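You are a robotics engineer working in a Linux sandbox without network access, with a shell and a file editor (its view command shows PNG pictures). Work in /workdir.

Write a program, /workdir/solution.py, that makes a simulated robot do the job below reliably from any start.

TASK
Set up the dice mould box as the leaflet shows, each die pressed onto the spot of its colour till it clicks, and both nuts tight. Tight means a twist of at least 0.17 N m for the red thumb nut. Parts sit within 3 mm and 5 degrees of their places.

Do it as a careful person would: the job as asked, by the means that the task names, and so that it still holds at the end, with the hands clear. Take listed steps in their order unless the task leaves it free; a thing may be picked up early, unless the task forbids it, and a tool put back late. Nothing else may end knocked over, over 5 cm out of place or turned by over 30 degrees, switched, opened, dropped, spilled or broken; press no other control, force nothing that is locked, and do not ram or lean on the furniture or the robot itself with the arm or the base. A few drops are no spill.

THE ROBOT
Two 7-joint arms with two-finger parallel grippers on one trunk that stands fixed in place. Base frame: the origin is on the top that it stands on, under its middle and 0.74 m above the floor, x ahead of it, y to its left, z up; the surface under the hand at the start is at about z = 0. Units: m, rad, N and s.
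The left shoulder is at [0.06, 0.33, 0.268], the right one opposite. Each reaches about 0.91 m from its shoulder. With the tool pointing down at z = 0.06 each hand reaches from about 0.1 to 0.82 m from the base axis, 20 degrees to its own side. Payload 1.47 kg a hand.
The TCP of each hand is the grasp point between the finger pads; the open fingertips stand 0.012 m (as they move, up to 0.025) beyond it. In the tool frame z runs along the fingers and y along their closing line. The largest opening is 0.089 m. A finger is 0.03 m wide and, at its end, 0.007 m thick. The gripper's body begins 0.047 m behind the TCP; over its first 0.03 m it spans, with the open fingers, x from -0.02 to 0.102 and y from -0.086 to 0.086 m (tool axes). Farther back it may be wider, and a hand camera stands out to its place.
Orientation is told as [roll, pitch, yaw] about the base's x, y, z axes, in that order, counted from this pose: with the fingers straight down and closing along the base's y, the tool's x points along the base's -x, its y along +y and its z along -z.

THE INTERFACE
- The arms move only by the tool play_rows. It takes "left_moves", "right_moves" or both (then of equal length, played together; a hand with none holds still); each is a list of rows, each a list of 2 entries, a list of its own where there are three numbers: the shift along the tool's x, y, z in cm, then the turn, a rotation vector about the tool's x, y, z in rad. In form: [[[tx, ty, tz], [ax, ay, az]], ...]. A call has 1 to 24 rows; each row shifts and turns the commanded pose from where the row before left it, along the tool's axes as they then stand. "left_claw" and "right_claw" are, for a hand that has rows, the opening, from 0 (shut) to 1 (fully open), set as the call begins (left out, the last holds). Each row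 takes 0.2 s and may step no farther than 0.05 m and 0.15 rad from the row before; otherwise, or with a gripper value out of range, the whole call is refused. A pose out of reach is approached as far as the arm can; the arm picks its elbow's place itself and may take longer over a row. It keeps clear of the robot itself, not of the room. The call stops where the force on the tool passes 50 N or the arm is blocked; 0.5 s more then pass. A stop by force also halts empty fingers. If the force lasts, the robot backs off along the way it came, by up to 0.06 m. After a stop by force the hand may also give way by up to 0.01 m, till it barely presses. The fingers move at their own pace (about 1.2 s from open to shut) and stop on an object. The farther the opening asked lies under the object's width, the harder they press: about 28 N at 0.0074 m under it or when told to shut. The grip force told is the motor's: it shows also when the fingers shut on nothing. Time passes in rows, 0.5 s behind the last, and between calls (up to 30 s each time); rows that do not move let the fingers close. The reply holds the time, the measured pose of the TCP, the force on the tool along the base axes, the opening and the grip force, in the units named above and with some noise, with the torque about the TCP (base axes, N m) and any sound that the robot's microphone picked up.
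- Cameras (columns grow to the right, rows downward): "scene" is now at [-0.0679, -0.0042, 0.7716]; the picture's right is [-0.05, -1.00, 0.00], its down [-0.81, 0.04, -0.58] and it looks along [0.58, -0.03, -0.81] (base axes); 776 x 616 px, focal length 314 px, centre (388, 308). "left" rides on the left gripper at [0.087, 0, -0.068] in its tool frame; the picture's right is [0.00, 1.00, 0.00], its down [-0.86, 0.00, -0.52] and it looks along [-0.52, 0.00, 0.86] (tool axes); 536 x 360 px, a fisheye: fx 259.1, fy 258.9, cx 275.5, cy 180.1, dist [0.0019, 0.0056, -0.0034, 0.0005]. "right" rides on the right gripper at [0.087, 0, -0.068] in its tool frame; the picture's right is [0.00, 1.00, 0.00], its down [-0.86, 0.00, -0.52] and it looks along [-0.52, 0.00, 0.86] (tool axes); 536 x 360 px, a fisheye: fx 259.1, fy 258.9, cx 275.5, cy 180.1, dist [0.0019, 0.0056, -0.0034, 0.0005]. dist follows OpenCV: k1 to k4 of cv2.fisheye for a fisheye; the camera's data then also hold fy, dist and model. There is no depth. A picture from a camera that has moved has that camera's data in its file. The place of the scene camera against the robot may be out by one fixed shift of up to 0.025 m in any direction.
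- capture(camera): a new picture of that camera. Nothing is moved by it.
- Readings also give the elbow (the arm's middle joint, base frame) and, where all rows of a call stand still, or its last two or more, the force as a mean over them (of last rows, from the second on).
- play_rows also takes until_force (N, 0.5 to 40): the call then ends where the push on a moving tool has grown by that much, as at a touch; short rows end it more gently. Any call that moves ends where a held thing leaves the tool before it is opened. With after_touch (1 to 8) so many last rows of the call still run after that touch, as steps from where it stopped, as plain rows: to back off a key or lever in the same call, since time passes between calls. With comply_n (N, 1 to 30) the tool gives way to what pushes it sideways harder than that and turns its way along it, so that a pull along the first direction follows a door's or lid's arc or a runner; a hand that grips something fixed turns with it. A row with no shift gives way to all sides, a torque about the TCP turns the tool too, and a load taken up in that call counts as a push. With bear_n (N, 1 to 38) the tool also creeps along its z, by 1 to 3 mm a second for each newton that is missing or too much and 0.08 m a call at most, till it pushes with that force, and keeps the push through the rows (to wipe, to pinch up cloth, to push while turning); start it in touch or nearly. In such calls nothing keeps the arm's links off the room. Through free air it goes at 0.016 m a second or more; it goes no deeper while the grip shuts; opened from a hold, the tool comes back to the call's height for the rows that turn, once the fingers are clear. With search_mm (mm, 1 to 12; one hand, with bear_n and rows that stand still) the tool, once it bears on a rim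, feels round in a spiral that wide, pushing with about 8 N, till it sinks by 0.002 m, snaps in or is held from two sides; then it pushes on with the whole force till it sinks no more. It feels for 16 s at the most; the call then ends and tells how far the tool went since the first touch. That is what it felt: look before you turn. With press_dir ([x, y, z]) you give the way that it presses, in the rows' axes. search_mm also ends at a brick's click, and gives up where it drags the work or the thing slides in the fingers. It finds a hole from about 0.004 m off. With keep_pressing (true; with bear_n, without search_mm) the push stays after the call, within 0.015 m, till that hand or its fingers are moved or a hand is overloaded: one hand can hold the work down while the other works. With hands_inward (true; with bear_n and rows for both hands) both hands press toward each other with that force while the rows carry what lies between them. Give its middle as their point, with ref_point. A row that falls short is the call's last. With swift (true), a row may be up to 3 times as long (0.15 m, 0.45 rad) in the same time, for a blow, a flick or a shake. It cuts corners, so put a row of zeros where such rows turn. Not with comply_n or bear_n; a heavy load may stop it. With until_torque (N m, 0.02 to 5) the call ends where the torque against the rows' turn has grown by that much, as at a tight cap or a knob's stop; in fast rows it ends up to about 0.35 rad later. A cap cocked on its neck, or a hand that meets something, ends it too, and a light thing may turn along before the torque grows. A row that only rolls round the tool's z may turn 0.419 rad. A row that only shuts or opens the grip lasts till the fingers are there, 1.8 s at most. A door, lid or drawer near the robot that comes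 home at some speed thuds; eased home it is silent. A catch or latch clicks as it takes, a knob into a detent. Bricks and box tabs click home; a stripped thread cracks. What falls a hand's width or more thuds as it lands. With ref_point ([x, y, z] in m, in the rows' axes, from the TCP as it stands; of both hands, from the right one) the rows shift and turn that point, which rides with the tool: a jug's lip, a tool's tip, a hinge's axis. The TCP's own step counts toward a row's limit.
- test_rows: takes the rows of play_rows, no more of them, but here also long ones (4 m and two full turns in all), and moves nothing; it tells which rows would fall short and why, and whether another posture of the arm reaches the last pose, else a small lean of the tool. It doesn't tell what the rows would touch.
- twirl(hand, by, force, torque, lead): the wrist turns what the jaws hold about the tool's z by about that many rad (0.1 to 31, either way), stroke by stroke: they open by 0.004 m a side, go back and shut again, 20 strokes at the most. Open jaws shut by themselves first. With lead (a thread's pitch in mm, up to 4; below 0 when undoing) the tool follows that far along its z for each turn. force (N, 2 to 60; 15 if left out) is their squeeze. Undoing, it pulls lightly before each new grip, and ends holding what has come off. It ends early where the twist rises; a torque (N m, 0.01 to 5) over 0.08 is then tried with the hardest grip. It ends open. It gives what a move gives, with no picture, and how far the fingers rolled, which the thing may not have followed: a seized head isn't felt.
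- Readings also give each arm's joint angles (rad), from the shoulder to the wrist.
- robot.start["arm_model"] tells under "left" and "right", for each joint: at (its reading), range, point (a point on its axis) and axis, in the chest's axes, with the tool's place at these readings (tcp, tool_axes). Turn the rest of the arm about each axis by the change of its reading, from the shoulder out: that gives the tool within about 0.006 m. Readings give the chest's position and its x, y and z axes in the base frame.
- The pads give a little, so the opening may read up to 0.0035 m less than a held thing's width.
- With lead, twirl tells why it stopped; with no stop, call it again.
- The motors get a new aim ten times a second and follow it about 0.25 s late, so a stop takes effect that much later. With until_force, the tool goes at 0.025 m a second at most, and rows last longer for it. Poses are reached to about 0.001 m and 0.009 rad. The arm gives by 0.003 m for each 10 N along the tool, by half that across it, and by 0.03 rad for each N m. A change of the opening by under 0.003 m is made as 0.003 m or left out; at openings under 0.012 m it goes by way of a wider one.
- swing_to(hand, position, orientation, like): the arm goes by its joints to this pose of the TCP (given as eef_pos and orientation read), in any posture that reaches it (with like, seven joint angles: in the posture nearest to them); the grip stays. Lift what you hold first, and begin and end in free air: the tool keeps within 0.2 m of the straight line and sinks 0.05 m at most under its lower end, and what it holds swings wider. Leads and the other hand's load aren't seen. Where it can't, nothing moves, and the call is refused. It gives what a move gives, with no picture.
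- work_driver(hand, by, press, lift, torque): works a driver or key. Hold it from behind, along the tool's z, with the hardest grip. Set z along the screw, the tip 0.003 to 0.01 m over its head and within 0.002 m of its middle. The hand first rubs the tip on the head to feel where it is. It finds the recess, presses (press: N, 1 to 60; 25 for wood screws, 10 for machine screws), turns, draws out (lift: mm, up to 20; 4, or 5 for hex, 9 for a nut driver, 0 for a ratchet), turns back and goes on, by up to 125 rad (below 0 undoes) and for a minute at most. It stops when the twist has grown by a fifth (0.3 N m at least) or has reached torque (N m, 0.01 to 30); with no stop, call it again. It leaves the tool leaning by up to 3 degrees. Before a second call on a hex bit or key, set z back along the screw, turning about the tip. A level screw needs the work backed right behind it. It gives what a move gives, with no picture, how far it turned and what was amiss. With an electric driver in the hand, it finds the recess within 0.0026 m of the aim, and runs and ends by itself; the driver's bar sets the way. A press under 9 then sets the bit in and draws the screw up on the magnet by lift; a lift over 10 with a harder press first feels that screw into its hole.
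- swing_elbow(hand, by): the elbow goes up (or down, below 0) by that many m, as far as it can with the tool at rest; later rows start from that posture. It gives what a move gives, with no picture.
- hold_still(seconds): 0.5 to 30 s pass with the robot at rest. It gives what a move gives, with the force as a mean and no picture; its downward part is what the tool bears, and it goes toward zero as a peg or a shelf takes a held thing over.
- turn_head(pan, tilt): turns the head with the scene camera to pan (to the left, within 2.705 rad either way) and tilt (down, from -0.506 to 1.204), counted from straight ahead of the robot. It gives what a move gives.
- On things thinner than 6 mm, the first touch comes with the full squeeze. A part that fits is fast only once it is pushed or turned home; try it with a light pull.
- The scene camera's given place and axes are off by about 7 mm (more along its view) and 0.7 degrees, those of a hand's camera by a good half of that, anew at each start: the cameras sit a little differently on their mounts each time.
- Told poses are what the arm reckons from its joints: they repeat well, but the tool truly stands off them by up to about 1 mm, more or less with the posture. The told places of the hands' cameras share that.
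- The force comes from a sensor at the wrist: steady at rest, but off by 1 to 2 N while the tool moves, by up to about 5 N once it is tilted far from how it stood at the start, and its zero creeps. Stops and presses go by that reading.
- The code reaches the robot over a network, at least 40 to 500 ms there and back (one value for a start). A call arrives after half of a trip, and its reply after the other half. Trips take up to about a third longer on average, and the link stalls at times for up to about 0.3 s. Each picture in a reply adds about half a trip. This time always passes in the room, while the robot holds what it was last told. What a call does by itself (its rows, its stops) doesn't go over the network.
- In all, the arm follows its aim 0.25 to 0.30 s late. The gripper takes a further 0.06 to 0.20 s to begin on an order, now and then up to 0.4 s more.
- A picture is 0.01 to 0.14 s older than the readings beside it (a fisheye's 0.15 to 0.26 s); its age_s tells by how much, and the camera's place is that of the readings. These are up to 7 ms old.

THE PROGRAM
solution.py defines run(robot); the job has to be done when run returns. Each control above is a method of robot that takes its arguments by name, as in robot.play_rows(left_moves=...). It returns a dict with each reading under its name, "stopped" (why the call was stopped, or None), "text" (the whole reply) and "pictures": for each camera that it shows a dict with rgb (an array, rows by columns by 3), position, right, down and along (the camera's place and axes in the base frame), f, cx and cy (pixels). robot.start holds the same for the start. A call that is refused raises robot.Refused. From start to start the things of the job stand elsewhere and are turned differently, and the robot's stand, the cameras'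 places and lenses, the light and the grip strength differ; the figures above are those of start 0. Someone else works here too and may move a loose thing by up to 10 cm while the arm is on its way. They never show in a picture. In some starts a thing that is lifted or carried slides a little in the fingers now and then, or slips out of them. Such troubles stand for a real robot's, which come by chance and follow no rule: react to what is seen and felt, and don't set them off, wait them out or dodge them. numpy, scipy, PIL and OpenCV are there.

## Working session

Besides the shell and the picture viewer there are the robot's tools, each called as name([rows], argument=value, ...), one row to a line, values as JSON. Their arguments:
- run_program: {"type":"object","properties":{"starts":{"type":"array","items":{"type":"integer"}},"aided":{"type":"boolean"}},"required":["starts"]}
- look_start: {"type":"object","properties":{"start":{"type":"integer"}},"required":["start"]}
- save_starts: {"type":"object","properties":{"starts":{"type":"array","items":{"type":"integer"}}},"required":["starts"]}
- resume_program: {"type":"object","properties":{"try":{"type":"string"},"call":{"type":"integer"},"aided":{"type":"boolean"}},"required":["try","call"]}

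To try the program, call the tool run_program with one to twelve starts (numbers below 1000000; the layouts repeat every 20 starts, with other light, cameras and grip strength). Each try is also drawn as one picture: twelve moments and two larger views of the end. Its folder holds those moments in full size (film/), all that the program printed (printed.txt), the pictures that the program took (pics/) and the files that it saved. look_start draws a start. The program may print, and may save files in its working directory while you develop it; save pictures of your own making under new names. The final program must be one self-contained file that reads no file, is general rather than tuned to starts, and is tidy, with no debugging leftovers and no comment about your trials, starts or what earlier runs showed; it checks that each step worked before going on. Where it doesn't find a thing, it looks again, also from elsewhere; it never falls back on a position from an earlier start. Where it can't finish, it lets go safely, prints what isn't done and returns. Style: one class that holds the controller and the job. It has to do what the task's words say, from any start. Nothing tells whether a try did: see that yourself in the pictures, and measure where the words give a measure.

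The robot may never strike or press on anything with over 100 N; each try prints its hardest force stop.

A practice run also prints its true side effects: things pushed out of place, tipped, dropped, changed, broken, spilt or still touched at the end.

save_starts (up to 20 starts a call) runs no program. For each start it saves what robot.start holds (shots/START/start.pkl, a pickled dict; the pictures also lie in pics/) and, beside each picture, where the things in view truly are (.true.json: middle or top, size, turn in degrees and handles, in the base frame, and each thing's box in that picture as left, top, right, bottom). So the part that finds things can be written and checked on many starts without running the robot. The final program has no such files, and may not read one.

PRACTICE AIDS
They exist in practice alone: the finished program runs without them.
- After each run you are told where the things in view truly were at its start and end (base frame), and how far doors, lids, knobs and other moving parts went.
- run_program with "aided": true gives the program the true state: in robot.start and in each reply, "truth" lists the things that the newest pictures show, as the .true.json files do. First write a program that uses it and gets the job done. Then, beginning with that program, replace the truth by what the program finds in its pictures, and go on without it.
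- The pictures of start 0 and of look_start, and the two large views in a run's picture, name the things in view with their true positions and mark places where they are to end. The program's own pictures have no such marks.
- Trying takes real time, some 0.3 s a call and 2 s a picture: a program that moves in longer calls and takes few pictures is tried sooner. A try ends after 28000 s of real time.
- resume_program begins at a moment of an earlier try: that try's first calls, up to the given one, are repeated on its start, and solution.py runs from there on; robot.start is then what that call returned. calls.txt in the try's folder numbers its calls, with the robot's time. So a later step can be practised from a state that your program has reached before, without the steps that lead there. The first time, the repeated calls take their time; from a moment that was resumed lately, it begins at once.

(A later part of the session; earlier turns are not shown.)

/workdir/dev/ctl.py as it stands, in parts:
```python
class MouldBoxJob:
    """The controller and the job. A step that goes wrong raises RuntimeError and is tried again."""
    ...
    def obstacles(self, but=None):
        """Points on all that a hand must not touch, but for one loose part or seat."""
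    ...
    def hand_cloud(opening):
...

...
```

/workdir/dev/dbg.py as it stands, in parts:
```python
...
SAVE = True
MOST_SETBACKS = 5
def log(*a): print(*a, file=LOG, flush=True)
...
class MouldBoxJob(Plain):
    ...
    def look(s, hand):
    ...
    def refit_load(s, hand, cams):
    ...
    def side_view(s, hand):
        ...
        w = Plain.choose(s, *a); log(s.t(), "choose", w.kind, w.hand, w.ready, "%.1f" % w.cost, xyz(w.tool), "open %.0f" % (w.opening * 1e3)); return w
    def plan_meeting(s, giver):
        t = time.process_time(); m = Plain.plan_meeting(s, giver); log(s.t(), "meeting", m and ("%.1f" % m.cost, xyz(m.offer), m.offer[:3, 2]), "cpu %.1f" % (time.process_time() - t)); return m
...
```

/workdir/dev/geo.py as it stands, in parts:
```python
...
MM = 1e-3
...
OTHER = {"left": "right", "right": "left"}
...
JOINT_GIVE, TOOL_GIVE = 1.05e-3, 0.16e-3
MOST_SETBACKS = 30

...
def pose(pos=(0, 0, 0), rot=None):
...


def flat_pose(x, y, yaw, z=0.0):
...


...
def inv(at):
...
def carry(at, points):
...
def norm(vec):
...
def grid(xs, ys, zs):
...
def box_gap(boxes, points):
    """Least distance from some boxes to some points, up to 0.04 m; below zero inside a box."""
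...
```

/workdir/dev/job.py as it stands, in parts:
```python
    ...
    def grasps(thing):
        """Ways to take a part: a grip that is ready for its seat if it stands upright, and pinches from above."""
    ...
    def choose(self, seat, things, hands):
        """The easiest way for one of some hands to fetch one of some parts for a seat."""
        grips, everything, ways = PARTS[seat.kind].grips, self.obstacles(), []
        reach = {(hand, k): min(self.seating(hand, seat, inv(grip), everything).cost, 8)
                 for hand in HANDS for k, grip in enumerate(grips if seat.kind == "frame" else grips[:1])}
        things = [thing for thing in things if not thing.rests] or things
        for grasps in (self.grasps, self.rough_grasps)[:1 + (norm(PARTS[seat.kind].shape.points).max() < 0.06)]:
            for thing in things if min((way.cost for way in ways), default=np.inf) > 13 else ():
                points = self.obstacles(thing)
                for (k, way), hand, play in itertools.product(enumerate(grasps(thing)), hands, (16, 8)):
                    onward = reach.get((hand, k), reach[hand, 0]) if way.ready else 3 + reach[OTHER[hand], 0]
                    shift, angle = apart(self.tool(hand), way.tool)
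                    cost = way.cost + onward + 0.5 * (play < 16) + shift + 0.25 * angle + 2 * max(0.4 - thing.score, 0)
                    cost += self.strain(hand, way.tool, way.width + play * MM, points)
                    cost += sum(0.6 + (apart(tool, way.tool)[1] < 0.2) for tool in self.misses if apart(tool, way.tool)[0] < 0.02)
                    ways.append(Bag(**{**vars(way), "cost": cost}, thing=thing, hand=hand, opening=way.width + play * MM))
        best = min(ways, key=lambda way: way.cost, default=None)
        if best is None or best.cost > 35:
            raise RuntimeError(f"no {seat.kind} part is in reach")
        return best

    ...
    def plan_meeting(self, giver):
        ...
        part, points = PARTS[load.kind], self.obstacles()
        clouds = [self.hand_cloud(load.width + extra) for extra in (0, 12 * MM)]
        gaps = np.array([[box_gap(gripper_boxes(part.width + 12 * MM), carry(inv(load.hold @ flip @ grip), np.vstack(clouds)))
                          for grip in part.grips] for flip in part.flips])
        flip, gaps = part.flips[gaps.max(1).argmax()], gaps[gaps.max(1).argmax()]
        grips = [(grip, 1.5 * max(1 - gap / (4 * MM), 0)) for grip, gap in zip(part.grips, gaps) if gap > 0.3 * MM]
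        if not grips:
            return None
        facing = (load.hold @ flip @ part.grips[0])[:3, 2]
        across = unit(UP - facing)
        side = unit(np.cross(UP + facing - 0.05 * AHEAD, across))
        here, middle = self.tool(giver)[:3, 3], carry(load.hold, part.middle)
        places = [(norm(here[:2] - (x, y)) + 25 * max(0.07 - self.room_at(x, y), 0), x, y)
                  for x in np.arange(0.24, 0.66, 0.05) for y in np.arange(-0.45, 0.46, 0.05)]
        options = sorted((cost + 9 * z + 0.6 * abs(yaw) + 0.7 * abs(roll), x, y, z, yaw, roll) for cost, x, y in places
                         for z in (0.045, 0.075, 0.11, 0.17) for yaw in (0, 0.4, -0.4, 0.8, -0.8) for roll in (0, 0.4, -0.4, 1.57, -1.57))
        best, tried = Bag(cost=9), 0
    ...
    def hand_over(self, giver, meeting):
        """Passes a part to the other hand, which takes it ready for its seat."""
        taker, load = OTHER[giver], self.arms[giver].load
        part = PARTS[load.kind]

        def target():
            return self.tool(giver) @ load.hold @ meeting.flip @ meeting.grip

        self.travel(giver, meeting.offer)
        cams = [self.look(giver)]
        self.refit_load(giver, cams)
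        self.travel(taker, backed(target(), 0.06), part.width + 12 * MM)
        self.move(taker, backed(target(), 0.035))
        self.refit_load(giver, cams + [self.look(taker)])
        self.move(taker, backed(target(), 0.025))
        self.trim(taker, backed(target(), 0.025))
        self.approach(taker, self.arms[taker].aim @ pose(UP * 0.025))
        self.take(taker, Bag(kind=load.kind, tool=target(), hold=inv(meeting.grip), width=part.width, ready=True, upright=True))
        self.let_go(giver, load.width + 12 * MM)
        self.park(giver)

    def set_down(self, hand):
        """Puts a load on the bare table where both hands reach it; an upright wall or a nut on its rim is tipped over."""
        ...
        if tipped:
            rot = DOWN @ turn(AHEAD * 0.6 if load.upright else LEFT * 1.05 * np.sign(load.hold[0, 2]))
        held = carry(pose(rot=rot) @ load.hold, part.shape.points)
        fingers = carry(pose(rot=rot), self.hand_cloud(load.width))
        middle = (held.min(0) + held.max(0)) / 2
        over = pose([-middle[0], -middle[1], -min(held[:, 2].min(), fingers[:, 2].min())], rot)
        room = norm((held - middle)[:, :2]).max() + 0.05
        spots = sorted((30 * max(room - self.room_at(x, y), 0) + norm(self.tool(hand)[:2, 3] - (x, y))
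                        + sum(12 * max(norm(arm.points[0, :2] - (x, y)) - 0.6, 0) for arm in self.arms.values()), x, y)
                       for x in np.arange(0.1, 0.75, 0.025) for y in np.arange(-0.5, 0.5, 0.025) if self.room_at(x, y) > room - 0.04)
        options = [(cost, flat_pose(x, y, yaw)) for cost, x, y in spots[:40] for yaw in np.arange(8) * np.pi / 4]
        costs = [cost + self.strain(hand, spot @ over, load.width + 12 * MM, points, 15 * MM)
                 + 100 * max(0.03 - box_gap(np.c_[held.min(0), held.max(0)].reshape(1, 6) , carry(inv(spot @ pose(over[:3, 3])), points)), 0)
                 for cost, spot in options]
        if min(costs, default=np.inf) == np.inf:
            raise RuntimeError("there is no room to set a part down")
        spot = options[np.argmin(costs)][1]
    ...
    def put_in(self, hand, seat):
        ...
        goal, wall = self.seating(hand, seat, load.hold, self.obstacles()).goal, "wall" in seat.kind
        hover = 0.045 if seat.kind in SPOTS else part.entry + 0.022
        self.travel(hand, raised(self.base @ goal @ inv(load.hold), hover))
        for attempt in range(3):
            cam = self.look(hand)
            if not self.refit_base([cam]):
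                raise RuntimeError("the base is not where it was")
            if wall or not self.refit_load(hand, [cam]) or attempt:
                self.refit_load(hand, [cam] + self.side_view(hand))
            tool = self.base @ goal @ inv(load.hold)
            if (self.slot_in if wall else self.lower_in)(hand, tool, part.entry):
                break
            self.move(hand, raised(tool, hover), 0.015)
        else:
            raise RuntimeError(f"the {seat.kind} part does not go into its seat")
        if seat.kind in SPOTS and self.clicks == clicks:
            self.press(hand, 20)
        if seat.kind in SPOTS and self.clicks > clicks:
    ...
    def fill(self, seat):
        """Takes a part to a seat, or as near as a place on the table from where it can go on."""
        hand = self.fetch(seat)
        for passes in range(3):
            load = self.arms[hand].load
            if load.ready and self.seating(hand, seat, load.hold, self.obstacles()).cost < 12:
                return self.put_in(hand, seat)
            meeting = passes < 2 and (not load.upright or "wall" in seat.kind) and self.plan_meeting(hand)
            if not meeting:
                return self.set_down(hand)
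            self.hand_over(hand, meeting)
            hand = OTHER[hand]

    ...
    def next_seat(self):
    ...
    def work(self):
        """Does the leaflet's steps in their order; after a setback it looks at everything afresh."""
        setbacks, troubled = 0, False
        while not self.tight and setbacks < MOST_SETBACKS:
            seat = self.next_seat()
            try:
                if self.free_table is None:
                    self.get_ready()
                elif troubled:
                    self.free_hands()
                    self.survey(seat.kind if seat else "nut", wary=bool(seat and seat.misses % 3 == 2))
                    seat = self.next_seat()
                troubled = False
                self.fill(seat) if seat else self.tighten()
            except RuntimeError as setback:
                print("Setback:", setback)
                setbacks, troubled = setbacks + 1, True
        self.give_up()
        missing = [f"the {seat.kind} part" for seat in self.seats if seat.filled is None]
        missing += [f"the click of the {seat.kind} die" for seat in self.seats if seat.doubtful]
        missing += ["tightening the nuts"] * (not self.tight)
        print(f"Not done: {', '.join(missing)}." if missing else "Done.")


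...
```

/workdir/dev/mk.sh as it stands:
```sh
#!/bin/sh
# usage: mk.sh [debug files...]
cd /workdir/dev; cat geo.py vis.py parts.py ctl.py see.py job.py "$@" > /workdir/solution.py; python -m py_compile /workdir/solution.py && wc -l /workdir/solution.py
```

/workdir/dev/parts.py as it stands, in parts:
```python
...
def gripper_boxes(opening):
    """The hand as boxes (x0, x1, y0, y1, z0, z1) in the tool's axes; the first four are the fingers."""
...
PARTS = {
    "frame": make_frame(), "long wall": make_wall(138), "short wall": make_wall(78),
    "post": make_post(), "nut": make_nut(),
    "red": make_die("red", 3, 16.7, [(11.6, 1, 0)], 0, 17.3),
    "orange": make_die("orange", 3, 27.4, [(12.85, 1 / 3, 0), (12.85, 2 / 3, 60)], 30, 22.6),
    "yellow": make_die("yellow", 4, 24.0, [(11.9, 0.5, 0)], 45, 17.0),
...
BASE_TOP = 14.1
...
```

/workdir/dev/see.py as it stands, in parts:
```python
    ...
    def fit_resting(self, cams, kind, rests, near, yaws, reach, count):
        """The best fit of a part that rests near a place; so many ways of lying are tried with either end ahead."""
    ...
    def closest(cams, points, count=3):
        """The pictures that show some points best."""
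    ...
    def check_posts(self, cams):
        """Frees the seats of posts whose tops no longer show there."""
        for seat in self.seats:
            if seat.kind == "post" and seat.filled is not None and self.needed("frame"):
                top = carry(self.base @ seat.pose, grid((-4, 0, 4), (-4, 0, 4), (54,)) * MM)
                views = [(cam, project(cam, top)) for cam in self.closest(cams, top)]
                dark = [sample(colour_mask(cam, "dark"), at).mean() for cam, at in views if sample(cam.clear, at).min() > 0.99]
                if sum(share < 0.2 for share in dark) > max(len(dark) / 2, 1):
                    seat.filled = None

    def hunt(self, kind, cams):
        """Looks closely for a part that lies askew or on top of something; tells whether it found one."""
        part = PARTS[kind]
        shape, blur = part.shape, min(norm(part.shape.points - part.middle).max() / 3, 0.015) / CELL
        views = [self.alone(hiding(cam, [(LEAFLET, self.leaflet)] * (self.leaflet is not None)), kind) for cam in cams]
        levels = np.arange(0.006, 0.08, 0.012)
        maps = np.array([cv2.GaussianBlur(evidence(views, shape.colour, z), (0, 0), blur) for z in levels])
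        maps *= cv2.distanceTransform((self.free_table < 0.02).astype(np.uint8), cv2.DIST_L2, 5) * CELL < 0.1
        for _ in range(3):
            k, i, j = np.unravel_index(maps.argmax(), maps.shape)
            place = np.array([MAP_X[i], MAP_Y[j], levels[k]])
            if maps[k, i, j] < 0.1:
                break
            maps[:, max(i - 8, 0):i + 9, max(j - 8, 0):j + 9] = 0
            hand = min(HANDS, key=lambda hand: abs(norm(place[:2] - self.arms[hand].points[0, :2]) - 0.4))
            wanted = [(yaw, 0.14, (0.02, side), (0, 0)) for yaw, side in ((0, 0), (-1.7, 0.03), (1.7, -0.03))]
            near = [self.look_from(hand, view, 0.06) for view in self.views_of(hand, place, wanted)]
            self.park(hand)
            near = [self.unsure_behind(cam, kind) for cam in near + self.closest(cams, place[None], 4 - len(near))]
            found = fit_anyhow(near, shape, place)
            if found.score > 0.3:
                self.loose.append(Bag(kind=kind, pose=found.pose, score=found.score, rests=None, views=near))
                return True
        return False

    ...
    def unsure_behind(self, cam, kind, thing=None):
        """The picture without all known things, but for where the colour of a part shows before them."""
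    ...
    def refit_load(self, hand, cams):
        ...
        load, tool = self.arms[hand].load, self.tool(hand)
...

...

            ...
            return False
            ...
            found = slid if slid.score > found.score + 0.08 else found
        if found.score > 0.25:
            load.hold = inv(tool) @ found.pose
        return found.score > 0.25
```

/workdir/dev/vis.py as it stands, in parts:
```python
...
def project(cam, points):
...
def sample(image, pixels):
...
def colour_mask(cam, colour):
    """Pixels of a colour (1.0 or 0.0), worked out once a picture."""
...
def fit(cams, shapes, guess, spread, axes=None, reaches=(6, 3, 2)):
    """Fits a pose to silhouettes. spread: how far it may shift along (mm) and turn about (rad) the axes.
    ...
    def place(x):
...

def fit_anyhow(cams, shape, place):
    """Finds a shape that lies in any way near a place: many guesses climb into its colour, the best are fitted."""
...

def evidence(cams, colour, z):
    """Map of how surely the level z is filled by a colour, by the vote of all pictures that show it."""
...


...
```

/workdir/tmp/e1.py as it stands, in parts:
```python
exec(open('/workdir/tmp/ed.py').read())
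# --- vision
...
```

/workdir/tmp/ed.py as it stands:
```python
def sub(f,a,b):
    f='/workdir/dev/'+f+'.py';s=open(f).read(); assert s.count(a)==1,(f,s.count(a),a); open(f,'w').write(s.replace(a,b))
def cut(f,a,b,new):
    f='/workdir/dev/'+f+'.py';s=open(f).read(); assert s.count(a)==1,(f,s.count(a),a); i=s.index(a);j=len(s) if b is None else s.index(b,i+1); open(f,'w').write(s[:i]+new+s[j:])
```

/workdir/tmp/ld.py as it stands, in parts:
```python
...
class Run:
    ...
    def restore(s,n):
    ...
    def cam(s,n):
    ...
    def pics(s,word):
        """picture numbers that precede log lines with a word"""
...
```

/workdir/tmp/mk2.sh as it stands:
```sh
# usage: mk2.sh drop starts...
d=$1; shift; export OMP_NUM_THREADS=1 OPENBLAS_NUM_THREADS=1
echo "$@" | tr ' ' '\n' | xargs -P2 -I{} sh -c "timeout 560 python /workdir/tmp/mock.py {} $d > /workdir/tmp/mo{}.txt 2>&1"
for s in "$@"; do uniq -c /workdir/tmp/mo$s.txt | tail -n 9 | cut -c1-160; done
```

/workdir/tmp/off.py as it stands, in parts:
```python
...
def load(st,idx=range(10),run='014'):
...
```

View /workdir/tmp/a.png

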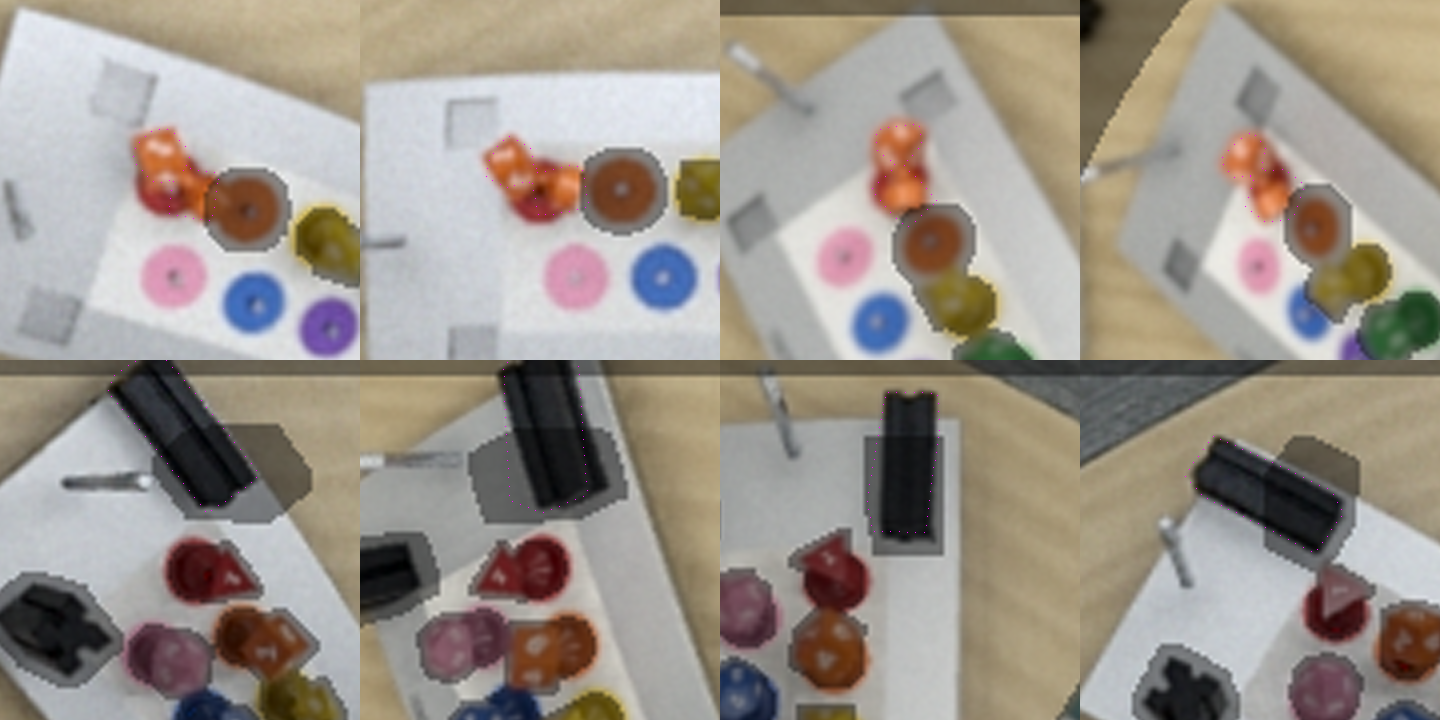

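```bash
cd /workdir; export OMP_NUM_THREADS=1 OPENBLAS_NUM_THREADS=1; python - <<'E'
exec(open('/workdir/tmp/ed.py').read())
sub('see','for cam in self.closest(cams, top)]','for cam in self.closest(cams, top, 7)]')
sub('see','''                if sum(share < 0.2 for share in dark) > max(len(dark) / 2, 1):''','''                if sum(share < 0.2 for share in dark) > 1:''')
sub('dbg','MOST_SETBACKS = 5','MOST_SETBACKS = 8')
E
cat > tmp/y6.py <<'E'
exec(open('/workdir/tmp/ld.py').read())
r=Run('018_start0')
for n,_ in r.pics('stock')[1:]:
    j=r.restore(n); cams=[r.cam(i) for i in range(n-9,n+1)]; j=r.restore(n)
    for seat in j.steps[2]:
        top = carry(j.base @ seat.pose, grid((-4, 0, 4), (-4, 0, 4), (54,)) * MM)
        views = [(cam, project(cam, top)) for cam in j.closest(cams, top,7)]
        print(n,seat.filled is not None,np.array([sample(colour_mask(cam, "dark"), at).mean() for cam, at in views if sample(cam.clear, at).min() > 0.99]),end=' ')
    print()
E
python tmp/y6.py; sh dev/mk.sh dbg.py; sh tmp/mk2.sh 0.15 0 18
```

```text
63 True [1. 1. 1. 1. 1. 1. 1.] 63 False [0.  0.  0.  0.  0.2 0.  0. ] 63 False [0. 0. 0. 0. 0. 0.] 63 False [0. 0. 0. 0. 0. 0. 0.] 
74 True [1. 1. 1. 1. 1. 1. 1.] 74 False [0.  0.  0.  0.  0.2 0.  0. ] 74 False [0. 0. 0. 0. 0. 0.] 74 False [0. 0. 0. 0. 0. 0. 0.] 
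99 True [1. 1. 1. 1. 1. 1. 1.] 99 True [1. 1. 1. 1. 1. 1. 1.] 99 True [0.2 0.2 1.  0.5 0.  0.1] 99 True [1. 1. 1. 1. 1. 1. 1.] 
109 True [1. 1. 1. 1. 1. 1. 1.] 109 True [1. 1. 1. 1. 1. 1. 1.] 109 True [0.3 0.2 1.  0.4 0.  0.1] 109 True [1. 1. 1. 1. 1. 1. 1.] 
122 True [1. 1. 1. 1. 1. 1. 1.] 122 True [1. 1. 1. 1. 1. 1. 1.] 122 True [0.3 0.3 0.9 0.4 0.1 0.2] 122 True [1. 1. 1. 1. 1. 1. 1.] 
136 True [1. 1. 1. 1. 1. 1. 1.] 136 True [1. 1. 1. 1. 1. 1. 1.] 136 True [0.2 1.  0.1 0.4 0.  0.1 0.1] 136 True [1. 1. 1. 1. 1. 1. 1.] 
1715 /workdir/solution.py
      1 == start 0
      1 Setback: stopped (left hand): the held thing left the tool
      2 Setback: the fingers did not get the red part
      1 Setback: the red part does not go into its seat
      1 Done.
      1 t=1684 calls=905 pics=149 cpu=65
```

```bash
cd /workdir; python - <<'E'
exec(open('/workdir/tmp/ed.py').read())
sub('see','share < 0.2 for share','share < 0.5 for share')
E
cat tmp/mo18.txt | tail; ps aux | grep mock | head; grep -v ' \. \|pic \|stock' tmp/mock18/log.txt | sed 's/  */ /g' | cut -c1-170 | tail -50
```

```text
agent    28534  0.0  0.0   4320  2672 ?        S    00:26   0:00 grep mock
5090 7709.9 meeting None cpu 0.0
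5090 7709.9 set_down right
5094 7717.6 fill purple
5094 7717.6 choose purple right False 3.9 [ 125.9 -138.8 30.4] open 34
5097 7719.3 inspect purple 0.95 [-0. -0. -0.] truth 
5097 7719.3 choose purple right False 3.9 [ 125.9 -138.8 30.3] open 34
5100 7725.0 meeting None cpu 0.0
5100 7725.0 set_down right
5104 7732.7 fill purple
5104 7732.7 choose purple right False 3.9 [ 125.9 -138.8 30.3] open 34
5107 7734.4 inspect purple 0.97 [ 0. -0. -0.] truth 
5107 7734.4 choose purple right False 3.9 [ 126. -138.8 30.3] open 34
5110 7740.1 meeting None cpu 0.0
5110 7740.1 set_down right
5114 7748.0 fill purple
5114 7748.0 choose purple right False 3.9 [ 125.9 -138.8 30.3] open 34
5117 7749.7 inspect purple 0.98 [ 0. -0. 0.] truth 
5117 7749.7 choose purple right False 3.9 [ 125.9 -138.8 30.3] open 34
5120 7755.4 meeting None cpu 0.0
5120 7755.4 set_down right
5124 7763.1 fill purple
5124 7763.1 choose purple right False 3.9 [ 125.9 -138.8 30.3] open 34
5127 7764.8 inspect purple 0.96 [-0. -0.4 -0.5] truth 
5127 7764.8 choose purple right False 3.9 [ 125.9 -139.3 29.9] open 34
5130 7770.5 meeting None cpu 0.0
5130 7770.5 set_down right
5134 7778.4 fill purple
5134 7778.4 choose purple right False 3.9 [ 125.9 -138.9 29.9] open 34
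5137 7780.1 inspect purple 0.98 [-0.1 0.4 0.5] truth 
5137 7780.1 choose purple right False 3.9 [ 125.8 -138.4 30.3] open 34
5140 7785.8 meeting None cpu 0.0
5140 7785.8 set_down right
5144 7793.5 fill purple
5144 7793.5 choose purple right False 3.9 [ 125.9 -138.8 30.3] open 34
5147 7795.2 inspect purple 0.96 [-0. -0.2 -0.3] truth 
5147 7795.2 choose purple right False 3.9 [ 125.8 -139.1 30.2] open 34
5150 7800.9 meeting None cpu 0.0
5150 7800.9 set_down right
5154 7808.8 fill purple
5154 7808.8 choose purple right False 3.9 [ 125.8 -138.8 30.2] open 34
5157 7810.5 inspect purple 0.97 [-0. 0. -0.] truth 
5157 7810.5 choose purple right False 3.9 [ 125.8 -138.9 30.1] open 34
5160 7816.2 meeting None cpu 0.0
5160 7816.2 set_down right
5164 7824.1 fill purple
5164 7824.1 choose purple right False 3.9 [ 125.8 -138.9 30.1] open 34
5167 7825.8 inspect purple 0.97 [-0. -0. -0.] truth 
5167 7825.8 choose purple right False 3.9 [ 125.8 -138.9 30.1] open 34
5170 7831.5 meeting None cpu 0.0
5170 7831.5 set_down right
```

```bash
cd /workdir; grep -v ' \. \|pic \|stock' tmp/mock0/log.txt | sed 's/  */ /g' | cut -c1-190 | grep -B14 -A6 '!! fill' | head -120
```

```text
 193 284.2 press left 20
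 199 291.1 feel_top left 6.56696083540867e-05
 202 296.2 feel_top -> 8.260965520728858e-06
 202 296.2 press left 36
 209 304.1 fill red
 209 304.1 choose red right False 4.5 [ 332.2 -146.8 26.6] open 34
 213 313.7 inspect red 0.93 [-1. -0.2 0.9] truth 
 213 313.7 choose red right False 3.5 [ 331.3 -147. 27.1] open 34
 216 319.4 meeting ('1.2', array([ 640. , -123.8, 45.9]), array([ 0. , 0.7, -0.7])) cpu 0.1
 216 319.4 hand_over right 
 219 323.6 load red 1 True 0.93 [ 0.1 0.2 0. 1.9 -14.1 -2.3] truth 
 223 329.8 load red 2 True 0.93 [ -0.6 0.1 0.6 -13.1 -13.6 -4.2]|0.93 [ -0.6 0.1 0.6 -13.3 -13.7 -4.2]|0.93 [ 5. -0. -5.1 -13.1 -13.6 -4.3] truth 
 230 343.5 put_in left red
 231 346.4 !! put_in stopped (left hand): the held thing left the tool
 231 346.4 !! fill stopped (left hand): the held thing left the tool
 231 346.4 free_hands
 233 352.0 survey red
 265 383.2 base True 0.88 [-0.3 0.2 -0. ] -1.4
 265 383.2 fill red
 265 383.2 choose red right True 1.1 [597.9 -54.8 49. ] open 33
 268 388.1 inspect red 0.74 [ 6.4 -4.7 -0. ] truth 
 268 388.1 choose red right True 0.3 [604.3 -59.5 49. ] open 33
 271 390.4 inspect red 0.48 [1.1 2.7 0. ] truth 
 271 390.4 choose red right True 0.6 [605.5 -56.8 49. ] open 33
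 274 393.9 inspect red 0.46 [-2.9 -5.5 -0. ] truth 
 274 393.9 choose red right True 0.4 [602.6 -62.3 49. ] open 33
 279 404.3 !! fill the fingers did not get the red part
 279 404.3 free_hands
 281 409.7 survey red
 313 440.9 base True 0.88 [ 0. -0. -0.] 0.2
 313 440.9 fill red
 313 440.9 choose red right True 1.7 [597.9 -54.8 49. ] open 33
 316 445.8 inspect red 0.74 [ 6.4 -4.7 -0. ] truth 
 316 445.8 choose red right True 1.1 [604.3 -59.5 49. ] open 33
 319 448.5 inspect red 0.48 [-2. -3. 0.] truth 
 319 448.5 choose red right True 1.6 [602.4 -62.5 49. ] open 33
 324 456.9 !! fill the fingers did not get the red part
 324 456.9 free_hands
 326 462.3 survey red
 358 493.5 base True 0.88 [-0. 0. -0.] -0.0
 358 493.5 hunt red 
 370 518.4 hunt -> True
 370 518.4 fill red
--
 400 572.0 lower_in -> False
 403 574.0 base True 0.96 [-0. 0. -0.] -0.3
 403 574.0 load red 1 False 0.08 [-0. -0.2 0. 7.7 -3.4 0.1] truth 
 407 582.2 side 1 base 0.95 [-0.5 -0.1 0.6 2.2 -0.6 0.8] cpu 0.3
 407 582.2 load red 2 False 0.11 [-0.2 -0.1 -0.5 3.9 0.1 -4.6]|0.17 [ 1.1 -0.3 -4.1 9.1 56.8 1.2]|0.13 [ 4.2 -0.3 -2.7 3.7 -170.6 3.5] truth 
 407 582.2 lower_in right 0.005
 410 587.9 lower_in -> False
 413 589.9 base True 0.96 [ 0. -0. -0.] 0.3
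 413 589.9 load red 1 False 0.08 [-0. -0.2 0. 9.1 -4.2 -0.2] truth 
 417 598.1 side 1 base 0.95 [-0.5 -0.1 0.5 2.2 -0.6 0.7] cpu 0.2
 417 598.1 load red 2 False 0.11 [-0.2 -0.1 -0.5 3. -0.2 -4.1]|0.16 [ 1. -0.3 -4. 7.2 53.9 1. ]|0.13 [ 4.3 -0.2 -2.7 4.3 -173.2 5.6] truth 
 417 598.1 lower_in right 0.005
 420 603.8 lower_in -> False
 421 605.3 !! put_in the red part does not go into its seat
 421 605.3 !! fill the red part does not go into its seat
 421 605.3 free_hands
 422 606.8 set_down right
 427 620.0 survey red
 459 651.2 base True 0.88 [-0.2 0.2 -0. ] 0.3
 459 651.2 hunt red 
 470 671.8 hunt -> True
```

```bash
cd /workdir; grep -v ' \. \|pic ' tmp/mock18/log.txt | sed 's/  */ /g' | cut -c1-190 | awk '/fill purple/{c++} c>=1 && c<=4' | head -50; grep 'stock' tmp/mock0/log.txt | tr '|' '\n' | grep red; grep -v ' \. \|pic \|stock' tmp/mock0/log.txt | sed 's/  */ /g' | cut -c1-190 | awk '$1>=370 && $1<=400 || $1>=470 && $1<=520'
```

```text
 293 435.7 fill purple
 293 435.7 choose purple right False 12.5 [93.9 -9.1 29.3] open 37
 296 439.8 inspect purple 0.97 [ 0.8 -1. 0.8] truth 
 296 439.8 choose purple right False 12.0 [ 94.7 -10.1 30.3] open 37
 299 445.5 meeting None cpu 0.0
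 299 445.5 set_down right
 304 458.5 fill purple
 304 458.5 choose purple right False 3.9 [ 125. -111.6 30.4] open 34
 307 460.2 inspect purple 0.96 [ 0.1 -0.4 -0.1] truth 
 307 460.2 choose purple right False 3.9 [ 125.2 -112. 30.3] open 34
 310 465.9 meeting None cpu 0.0
 310 465.9 set_down right
 314 473.8 fill purple
 314 473.8 choose purple right False 3.9 [ 125.9 -113.8 30.3] open 34
 317 475.5 inspect purple 0.97 [0. 0. 0.] truth 
 317 475.5 choose purple right False 3.9 [ 125.9 -113.8 30.3] open 34
 320 481.2 meeting None cpu 0.0
 320 481.2 set_down right
 324 488.9 fill purple
 324 488.9 choose purple right False 3.9 [ 125.9 -113.8 30.3] open 34
 327 490.6 inspect purple 0.96 [-0. 0.1 0.1] truth 
 327 490.6 choose purple right False 3.9 [ 125.9 -113.7 30.4] open 34
 330 496.3 meeting None cpu 0.0
 330 496.3 set_down right
 red [ 333 -130    9] 0.86 z0.0 
 red [598 -55  16] 0.30 z1.0 
 red [598 -55  16] 0.30 z1.0 
 red [598 -55  16] 0.30 z1.0 
 red [450 124  16] 0.52 z-1.0 
 370 518.4 hunt -> True
 370 518.4 fill red
 370 518.4 choose red left False 5.4 [590.7 -53. 34.4] open 34
 373 523.7 inspect red 0.44 [-0. 0.1 -0.2] truth 
 373 523.7 choose red left False 4.4 [590.6 -52.9 34.2] open 34
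 376 529.4 meeting ('1.1', array([ 640. , -172.9, 45.4]), array([-0. , -0.8, -0.6])) cpu 0.1
 376 529.4 hand_over left 
 379 534.6 load red 1 False 0.11 [-0.4 0.2 -0. 4.2 3.6 0.3] truth 
 383 539.6 load red 2 False 0.12 [-0.1 0.2 -0.6 7.8 -2.3 3.4]|0.12 [ 0.5 -0.1 -0.8 -28.4 -65.5 9.7]|0.14 [ -2.9 -0.4 0.2 -14.5 142.9 -5.3] truth 
 390 553.9 put_in right red
 393 558.1 base True 0.96 [ 0.2 -0.2 -0. ] -0.4
 393 558.1 load red 1 False 0.09 [-0.1 -0.1 -0. 11. -3.2 -2.3] truth 
 397 566.3 side 1 base 0.95 [-0.5 -0.1 0.5 1.9 -0.4 0.8] cpu 0.3
 397 566.3 load red 2 False 0.12 [-0.2 -0.2 -0.5 0.1 0.9 -0.4]|0.15 [-0.6 -0.1 -2.7 3.3 72.5 -1.4]|0.12 [ 4.2 -0.3 -2.7 0.6 -168.5 1.7] truth 
 397 566.3 lower_in right 0.005
 400 572.0 lower_in -> False
 470 671.8 hunt -> True
 470 671.8 fill red
 470 671.8 choose red left False 3.9 [449.6 124.1 50. ] open 34
 473 676.1 inspect red 0.89 [ 0.1 -0. -0.1] truth 
 473 676.1 choose red left False 3.1 [449.7 124.1 49.9] open 34
 476 681.8 meeting ('6.2', array([ 640. , -216.3, 110.1]), array([ 0. , -1. , -0.1])) cpu 0.6
 476 681.8 hand_over left 
 480 689.3 load red 1 True 0.90 [ 0.4 -0.1 -0. -0.9 -8.4 11.7] truth 
 484 695.1 load red 2 True 0.89 [-0.2 -0.2 0.1 -6.1 -1.6 -5.4]|0.89 [-0.2 -0.2 0.1 -6.2 -1.6 -5.5]|0.89 [ 7.8 -0.3 -0.7 -5.9 -1.3 -4.8] truth 
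 491 710.4 put_in right red
 494 715.8 base True 0.95 [ 0.2 -0.2 -0. ] -0.4
 494 715.8 load red 1 True 0.84 [ 0.9 2. 0. -33.6 -24.6 -26.1] truth 
 494 715.8 lower_in right 0.005
 496 721.0 lower_in -> True
 496 721.0 press right 20
 502 727.9 feel_top right 0.0006344737271642698
 505 732.8 feel_top -> 0.0005003727879124426
 505 732.8 press right 36
 512 740.7 fill purple
 512 740.7 choose purple right False 3.8 [ 538.7 -424. 26.1] open 34
 515 744.6 inspect purple 0.93 [-0.1 -0.4 1. ] truth 
 515 744.6 choose purple right False 3.2 [ 538.8 -424.3 26.6] open 34
 518 750.3 meeting ('1.7', array([ 640. , -225.7, 42.8]), array([ 0. , 0.7, -0.7])) cpu 0.2
 518 750.3 hand_over right 
```

```bash
cd /workdir; export OMP_NUM_THREADS=1 OPENBLAS_NUM_THREADS=1; cat > tmp/y7.py <<'E'
# fit_anyhow on real pictures, against the resting fits
exec(open('/workdir/tmp/ld.py').read())
bad=0;tot=0;t0=time.time()
for run in sys.argv[1:]:
    r=Run(run); n=r.pics('stock')[0][0]; j=r.restore(n+1); cams=[r.cam(i) for i in range(1,n+1)]; j=r.restore(n+1)
    for t in list(j.loose):
        part=PARTS[t.kind]; p=carry(t.pose,part.middle)
        near=[j.unsure_behind(c,t.kind,t) for c in j.closest(cams,carry(t.pose,part.shape.points),4)]
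        f=fit_anyhow(near,part.shape,p+[.004,-.003,.005]); g=fit(near,[part.shape],t.pose,(1,1,1,.05,.05,.05),pose(p))
        d=norm(carry(f.pose,part.middle)-p)*1e3; c=f.pose[:3,2]@t.pose[:3,2]; c=abs(c) if len(part.flips)>1 else c
        a=np.degrees(np.arccos(min(c,1))); tot+=1
        if d>3 or a>12: bad+=1; print(run,t.kind,'d %.1f a %.0f score %.2f ref %.2f dist %.2f'%(d,a,f.score,g.score,norm(near[0].pose[:3,3]-p)))
print(bad,tot,(time.time()-t0)/tot)
E
timeout 280 python tmp/y7.py 018_start0 018_start11 018_start14; cat > tmp/y8.py <<'E'
exec(open('/workdir/tmp/ld.py').read())
j=MouldBoxJob(Bag(start=pickle.load(open('/workdir/shots/0/start.pkl','rb'))))
for kind in ('purple','blue','red','orange','green','yellow','post','nut','long wall','short wall','frame'):
    part=PARTS[kind]
    for ri,rests in enumerate(part.rests):
        out={}
        for rest in rests[::2]:
            for k,w in enumerate(j.grasps(Bag(kind=kind,pose=rest.pose))):
                if w.ready: continue
                clouds=np.vstack([j.hand_cloud(w.width+e) for e in (0,.012)])
                g=max(box_gap(gripper_boxes(part.width+.012),carry(inv(w.hold@f@gr),clouds)) for f in part.flips for gr in part.grips)
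                out.setdefault(round(w.cost,1),[]).append(g*1e3)
        print(kind,ri,{c:'%.1f..%.1f'%(min(v),max(v)) for c,v in sorted(out.items())})
E
timeout 280 python tmp/y8.py
```

```text
018_start0 long wall d 3.5 a 4 score 0.81 ref 0.80 dist 0.37
018_start0 long wall d 8.7 a 8 score 0.62 ref 0.56 dist 0.38
018_start0 post d 5.7 a 24 score 0.30 ref 0.58 dist 0.26
018_start0 nut d 2.1 a 14 score 0.85 ref 0.80 dist 0.41
018_start0 nut d 2.7 a 14 score 0.85 ref 0.72 dist 0.45
018_start0 nut d 13.2 a 5 score 0.36 ref 0.54 dist 0.76
018_start0 yellow d 24.4 a 125 score 0.48 ref 0.68 dist 0.33
018_start0 purple d 6.1 a 171 score 0.44 ref 0.71 dist 0.40
018_start11 long wall d 3.4 a 1 score 0.72 ref 0.72 dist 0.38
018_start11 short wall d 8.7 a 1 score 0.66 ref 0.63 dist 0.40
018_start11 nut d 2.5 a 19 score 0.79 ref 0.69 dist 0.43
018_start11 nut d 5.6 a 16 score 0.77 ref 0.63 dist 0.30
018_start11 nut d 14.0 a 11 score 0.58 ref 0.63 dist 0.70
018_start11 purple d 4.1 a 159 score 0.40 ref 0.54 dist 0.37
018_start14 long wall d 4.0 a 4 score 0.71 ref 0.70 dist 0.37
018_start14 long wall d 5.9 a 2 score 0.68 ref 0.67 dist 0.39
018_start14 short wall d 12.1 a 9 score 0.65 ref 0.58 dist 0.32
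018_start14 short wall d 4.4 a 5 score 0.55 ref 0.53 dist 0.39
018_start14 post d 3.5 a 6 score 0.52 ref 0.36 dist 0.25
018_start14 nut d 5.1 a 25 score 0.75 ref 0.68 dist 0.43
018_start14 nut d 3.5 a 74 score 0.74 ref 0.46 dist 0.32
018_start14 blue d 4.9 a 171 score 0.52 ref 0.51 dist 0.33
018_start14 purple d 5.4 a 10 score 0.62 ref 0.57 dist 0.32
23 56 0.956856655223029
purple 0 {np.float64(0.0): '3.4..3.8', np.float64(0.6): '-9.3..8.1', np.float64(0.8): '3.4..3.8', np.float64(1.4): '-2.3..8.1', np.float64(7.0): '-4.7..-2.4', np.float64(7.6): '-10.0..-1.1', np.float64(7.8): '-4.7..-2.4', np.float64(8.4): '-11.7..-1.1'}
purple 1 {np.float64(4.6): '-37.6..-37.6', np.float64(5.4): '-37.6..-37.6'}
blue 0 {np.float64(0.0): '1.8..3.3', np.float64(0.6): '-11.2..6.6', np.float64(0.8): '1.8..3.3', np.float64(1.4): '-2.8..6.6', np.float64(7.0): '-5.9..-2.2', np.float64(7.6): '-12.1..-2.2', np.float64(7.8): '-5.9..-2.2', np.float64(8.4): '-14.0..-2.2'}
blue 1 {np.float64(4.6): '-37.6..-37.6', np.float64(5.4): '-37.6..-37.6'}
red 0 {np.float64(0.0): '7.1..9.0', np.float64(0.6): '-16.1..11.7', np.float64(0.8): '7.1..9.0', np.float64(1.4): '-0.6..11.7', np.float64(7.0): '-4.7..-1.0', np.float64(7.6): '-16.9..2.1', np.float64(7.8): '-4.7..-1.0', np.float64(8.4): '-19.0..2.1'}
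red 1 {np.float64(4.6): '-37.6..-37.6', np.float64(5.4): '-37.6..-37.6'}
red 2 {np.float64(0.0): '17.1..17.1', np.float64(0.6): '12.8..12.8', np.float64(1.4): '12.8..12.8', np.float64(7.0): '-1.4..7.1', np.float64(7.6): '3.2..3.2'}
orange 0 {np.float64(0.0): '3.4..3.9', np.float64(0.6): '-13.9..8.8', np.float64(0.8): '3.5..3.9', np.float64(1.4): '-2.2..8.8', np.float64(7.0): '-5.9..-1.8', np.float64(7.6): '-15.5..-0.6', np.float64(7.8): '-5.9..-1.8', np.float64(8.4): '-18.3..-0.6'}
orange 1 {np.float64(4.6): '-37.6..-37.6', np.float64(5.4): '-37.6..-37.6'}
green 0 {np.float64(0.0): '2.2..2.4', np.float64(0.6): '-10.7..6.8', np.float64(0.8): '2.2..2.4', np.float64(1.4): '-2.6..6.8', np.float64(7.0): '-4.7..-2.2', np.float64(7.6): '-10.8..-2.2', np.float64(7.8): '-4.7..-2.2', np.float64(8.4): '-11.5..-2.2'}
green 1 {np.float64(4.6): '-37.6..-37.6', np.float64(5.4): '-37.6..-37.6'}
yellow 0 {np.float64(0.0): '1.8..3.1', np.float64(0.6): '-21.0..6.4', np.float64(0.8): '1.8..3.1', np.float64(1.4): '-3.1..6.4', np.float64(7.0): '-5.9..-3.3', np.float64(7.6): '-21.8..-2.7', np.float64(7.8): '-5.9..-3.3', np.float64(8.4): '-23.6..-2.7'}
yellow 1 {np.float64(4.6): '-37.6..-37.6', np.float64(5.4): '-37.6..-37.6'}
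post 0 {np.float64(4.6): '15.8..15.8', np.float64(5.4): '15.8..15.8'}
post 1 {np.float64(0.0): '8.5..8.5', np.float64(0.3): '20.5..20.5', np.float64(0.6): '-1.7..12.2', np.float64(0.8): '8.5..8.5', np.float64(0.9): '6.5..23.6', np.float64(1.1): '20.5..20.5', np.float64(1.4): '2.8..12.2', np.float64(1.7): '14.3..23.6', np.float64(7.0): '-3.1..-3.1', np.float64(7.6): '-1.0..-1.0'}
nut 0 {np.float64(4.6): '1.9..1.9'}
nut 1 {np.float64(0.0): '-2.1..-2.1', np.float64(0.6): '-3.0..-3.0'}
long wall 0 {np.float64(4.6): '17.7..17.8', np.float64(5.4): '17.7..17.8'}
long wall 1 {np.float64(0.0): '7.9..7.9', np.float64(0.8): '7.9..7.9', np.float64(7.0): '-6.1..-6.1'}
short wall 0 {np.float64(4.6): '17.7..17.8', np.float64(5.4): '17.7..17.8'}
short wall 1 {np.float64(0.0): '7.9..7.9', np.float64(0.8): '7.9..7.9', np.float64(7.0): '-6.1..-6.1'}
frame 0 {np.float64(4.6): '40.0..40.0'}
numpy/_core/_methods.py:134: RuntimeWarning: overflow encountered in reduce
  ret = umr_sum(arr, axis, dtype, out, keepdims, where=where)
```

```bash
cd /workdir; export OMP_NUM_THREADS=1 OPENBLAS_NUM_THREADS=1; python - <<'E'
exec(open('/workdir/tmp/ed.py').read())
cut('vis','def fit_anyhow(','def evidence(','''def guess_anyhow(cams, shape, place):
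    """Guesses at a shape that lies in any way near a place: many random poses climb into its colour."""
    rng, count = np.random.default_rng(0), 240
    middle, size = shape.points.mean(0), norm(shape.points - shape.points.mean(0)).max()
    points = np.vstack([rng.permutation(shape.points)[:50], rng.permutation(shape.cloud)[:50]]) - middle
    maps = []
    for cam in cams:
        mask = colour_mask(cam, shape.colour) * cam.clear
        other = cv2.erode((cam.clear > mask).astype(np.uint8), np.ones((2, 2), np.uint8))
        outside, unsure = (cv2.distanceTransform(m, cv2.DIST_L2, 3).clip(0, 300) for m in (other, (1 - mask).astype(np.uint8)))
        maps.append(outside + 0.05 * unsure + 1.5 * (1 - mask))

    def cost(places, rots):
        at = places[:, None] + points @ rots.transpose(0, 2, 1)
        pixels = [project(cam, at).clip(0, np.array(cam.clear.shape[::-1]) - 1) for cam in cams]
        return sum(sample(m, p).mean(1) for m, p in zip(maps, pixels)) + (-at[..., 2].min(1)).clip(0) / MM

    places = place + rng.normal(0, 0.3 * size, (count, 3))
    rots = Rotation.from_quat(rng.normal(size=(count, 4))).as_matrix()
    costs = cost(places, rots)
    for step in np.geomspace(0.6, 0.03, 160):
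        steps = step * rng.normal(size=(count, 6)) * rng.random((count, 1))
        moved, turned = places + 0.6 * size * steps[:, :3], Rotation.from_rotvec(steps[:, 3:]).as_matrix() @ rots
        new = cost(moved, turned)
        better = new < costs
        places[better], rots[better], costs[better] = moved[better], turned[better], new[better]
    return [pose(places[k] - rots[k] @ middle, rots[k]) for k in np.argsort(costs)[:60:2]]


''')
sub('see','''            found = fit_anyhow(near, shape, place)
''','''            found = self.fit_anyhow(near, kind, place)
''')
sub('see','''    def hunt(self, kind''','''    def fit_anyhow(self, cams, kind, place):
        """The best fit of a part in any pose near a place; lying on the table or on the base comes first."""
        part = PARTS[kind]
        resting_poses = [self.fit_resting(cams, kind, rests, flat_pose(*place[:2], 0, floor * MM), rests[0].yaws[::2], 14, 2).pose
                         for rests in part.rests for floor in (0, BASE_TOP)]
        fits = []
        for guesses, shift, tilt, worth in ((resting_poses, 1.5, 0.08, 1.15), (guess_anyhow(cams, part.shape, place), 3, 0.2, 1)):
            for guess in guesses:
                found = fit(cams, [part.shape], guess, (3, 3, shift, tilt, tilt, 0.2), pose(carry(guess, part.middle)), (6, 4, 3, 2))
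                fits.append(Bag(**vars(found), worth=worth * found.agree * found.score))
        return max(fits, key=lambda found: found.worth)

    def hunt(self, kind''')
# handover feasibility in choose
sub('job','''        best = min(ways, key=lambda way: way.cost, default=None)
        if best is None or best.cost > 35:
''','''        best = Bag(cost=35)
        for way in sorted(ways, key=lambda way: way.cost):
            if way.cost < best.cost and not way.upright and not self.second_grips(way)[1]:
                way.cost += 5
            best = way if way.cost < best.cost else best
        if best.cost == 35:
''')
cut('job','    def plan_meeting(','        facing =','''    def second_grips(self, load):
        """The end of a held part that is the freer, and the grips on it that clear the hand, each with a cost."""
        part = PARTS[load.kind]
        cloud = np.vstack([self.hand_cloud(load.width + extra) for extra in (0, 12 * MM)])
        gaps = np.array([[box_gap(gripper_boxes(part.width + 12 * MM), carry(inv(load.hold @ flip @ grip), cloud))
                          for grip in part.grips] for flip in part.flips])
        flip, gaps = part.flips[gaps.max(1).argmax()], gaps[gaps.max(1).argmax()]
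        return flip, [(grip, 1.5 * max(1 - gap / (4 * MM), 0) + 10 * (1 + grip[2, 2])) for grip, gap in zip(part.grips, gaps) if gap > 0.3 * MM]

    def plan_meeting(self, giver):
        """Where a hand offers its load, and the other's grip on it; None if the hands would clash."""
        taker, load = OTHER[giver], self.arms[giver].load
        part, points = PARTS[load.kind], self.obstacles()
        flip, grips = self.second_grips(load)
        if not grips:
            return None
''')
sub('job','''+ sum(12 * max(norm(arm.points[0, :2] - (x, y)) - 0.6, 0) for arm in self.arms.values()), x, y)''',
'''+ sum(12 * max(abs(norm(arm.points[0, :2] - (x, y)) - 0.47) - 0.13, 0) for arm in self.arms.values())
                        + 12 * max(0.28 - x, 0), x, y)''')
sub('job','''            if not meeting:
                return self.set_down(hand)
''','''            if not meeting:
                self.misses.append(load.taken)
                return self.set_down(hand)
''')
sub('job','''        setbacks, troubled = 0, False
        while not self.tight and setbacks < MOST_SETBACKS:
            seat = self.next_seat()
''','''        rounds, troubled = 0, False
        while not self.tight and rounds < sum(seat.filled is not None for seat in self.seats) + SPARE_ROUNDS:
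            seat, rounds = self.next_seat(), rounds + 1
''')
sub('job','setbacks, troubled = setbacks + 1, True','troubled = True')
sub('geo','MOST_SETBACKS = 30','SPARE_ROUNDS = 30')
sub('dbg','MOST_SETBACKS = 8','SPARE_ROUNDS = 10')
sub('job','''                self.refit_load(hand, [cam] + self.side_view(hand))
''','''                cams = [cam] + self.side_view(hand)
                if not self.refit_load(hand, cams) and cams[1:]:
                    raise RuntimeError(f"the {seat.kind} part sits askew in the fingers")
''')
sub('job','''        self.refit_load(giver, cams + [self.look(taker)])
''','''        if not self.refit_load(giver, cams + [self.look(taker)]):
            raise RuntimeError(f"the {load.kind} part sits askew in the fingers")
''')
sub('see','''        if found.score > 0.25:
            load.hold = inv(tool) @ found.pose
        return found.score > 0.25''','''        if found.score > 0.2:
            load.hold = inv(tool) @ found.pose
        return found.score > 0.2''')
E
sed -i 's/f=fit_anyhow(near,part.shape,/f=j.fit_anyhow(near,t.kind,/; s/if d>3 or a>12/if d>6 or a>25/' tmp/y7.py; (timeout 500 python tmp/y7.py 018_start0 018_start11 018_start14 > tmp/o1.txt 2>&1 &) ; sh dev/mk.sh dbg.py; sh tmp/mk2.sh 0.15 18; sleep 100; cat tmp/o1.txt
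```

```text
1735 /workdir/solution.py
      1 == start 18
      1 Setback: stopped (right hand): the held thing left the tool
      1 Setback: stopped (left hand): the held thing left the tool
      1 Done.
      1 t=1465 calls=752 pics=111 cpu=61
018_start0 nut d 9.4 a 19 score 0.52 ref 0.54 dist 0.76
018_start11 short wall d 9.8 a 1 score 0.64 ref 0.63 dist 0.40
018_start11 nut d 25.5 a 6 score 0.64 ref 0.63 dist 0.70
018_start14 short wall d 13.4 a 1 score 0.64 ref 0.58 dist 0.32
018_start14 nut d 3.4 a 76 score 0.71 ref 0.46 dist 0.32
5 56 1.7224318597997939
```

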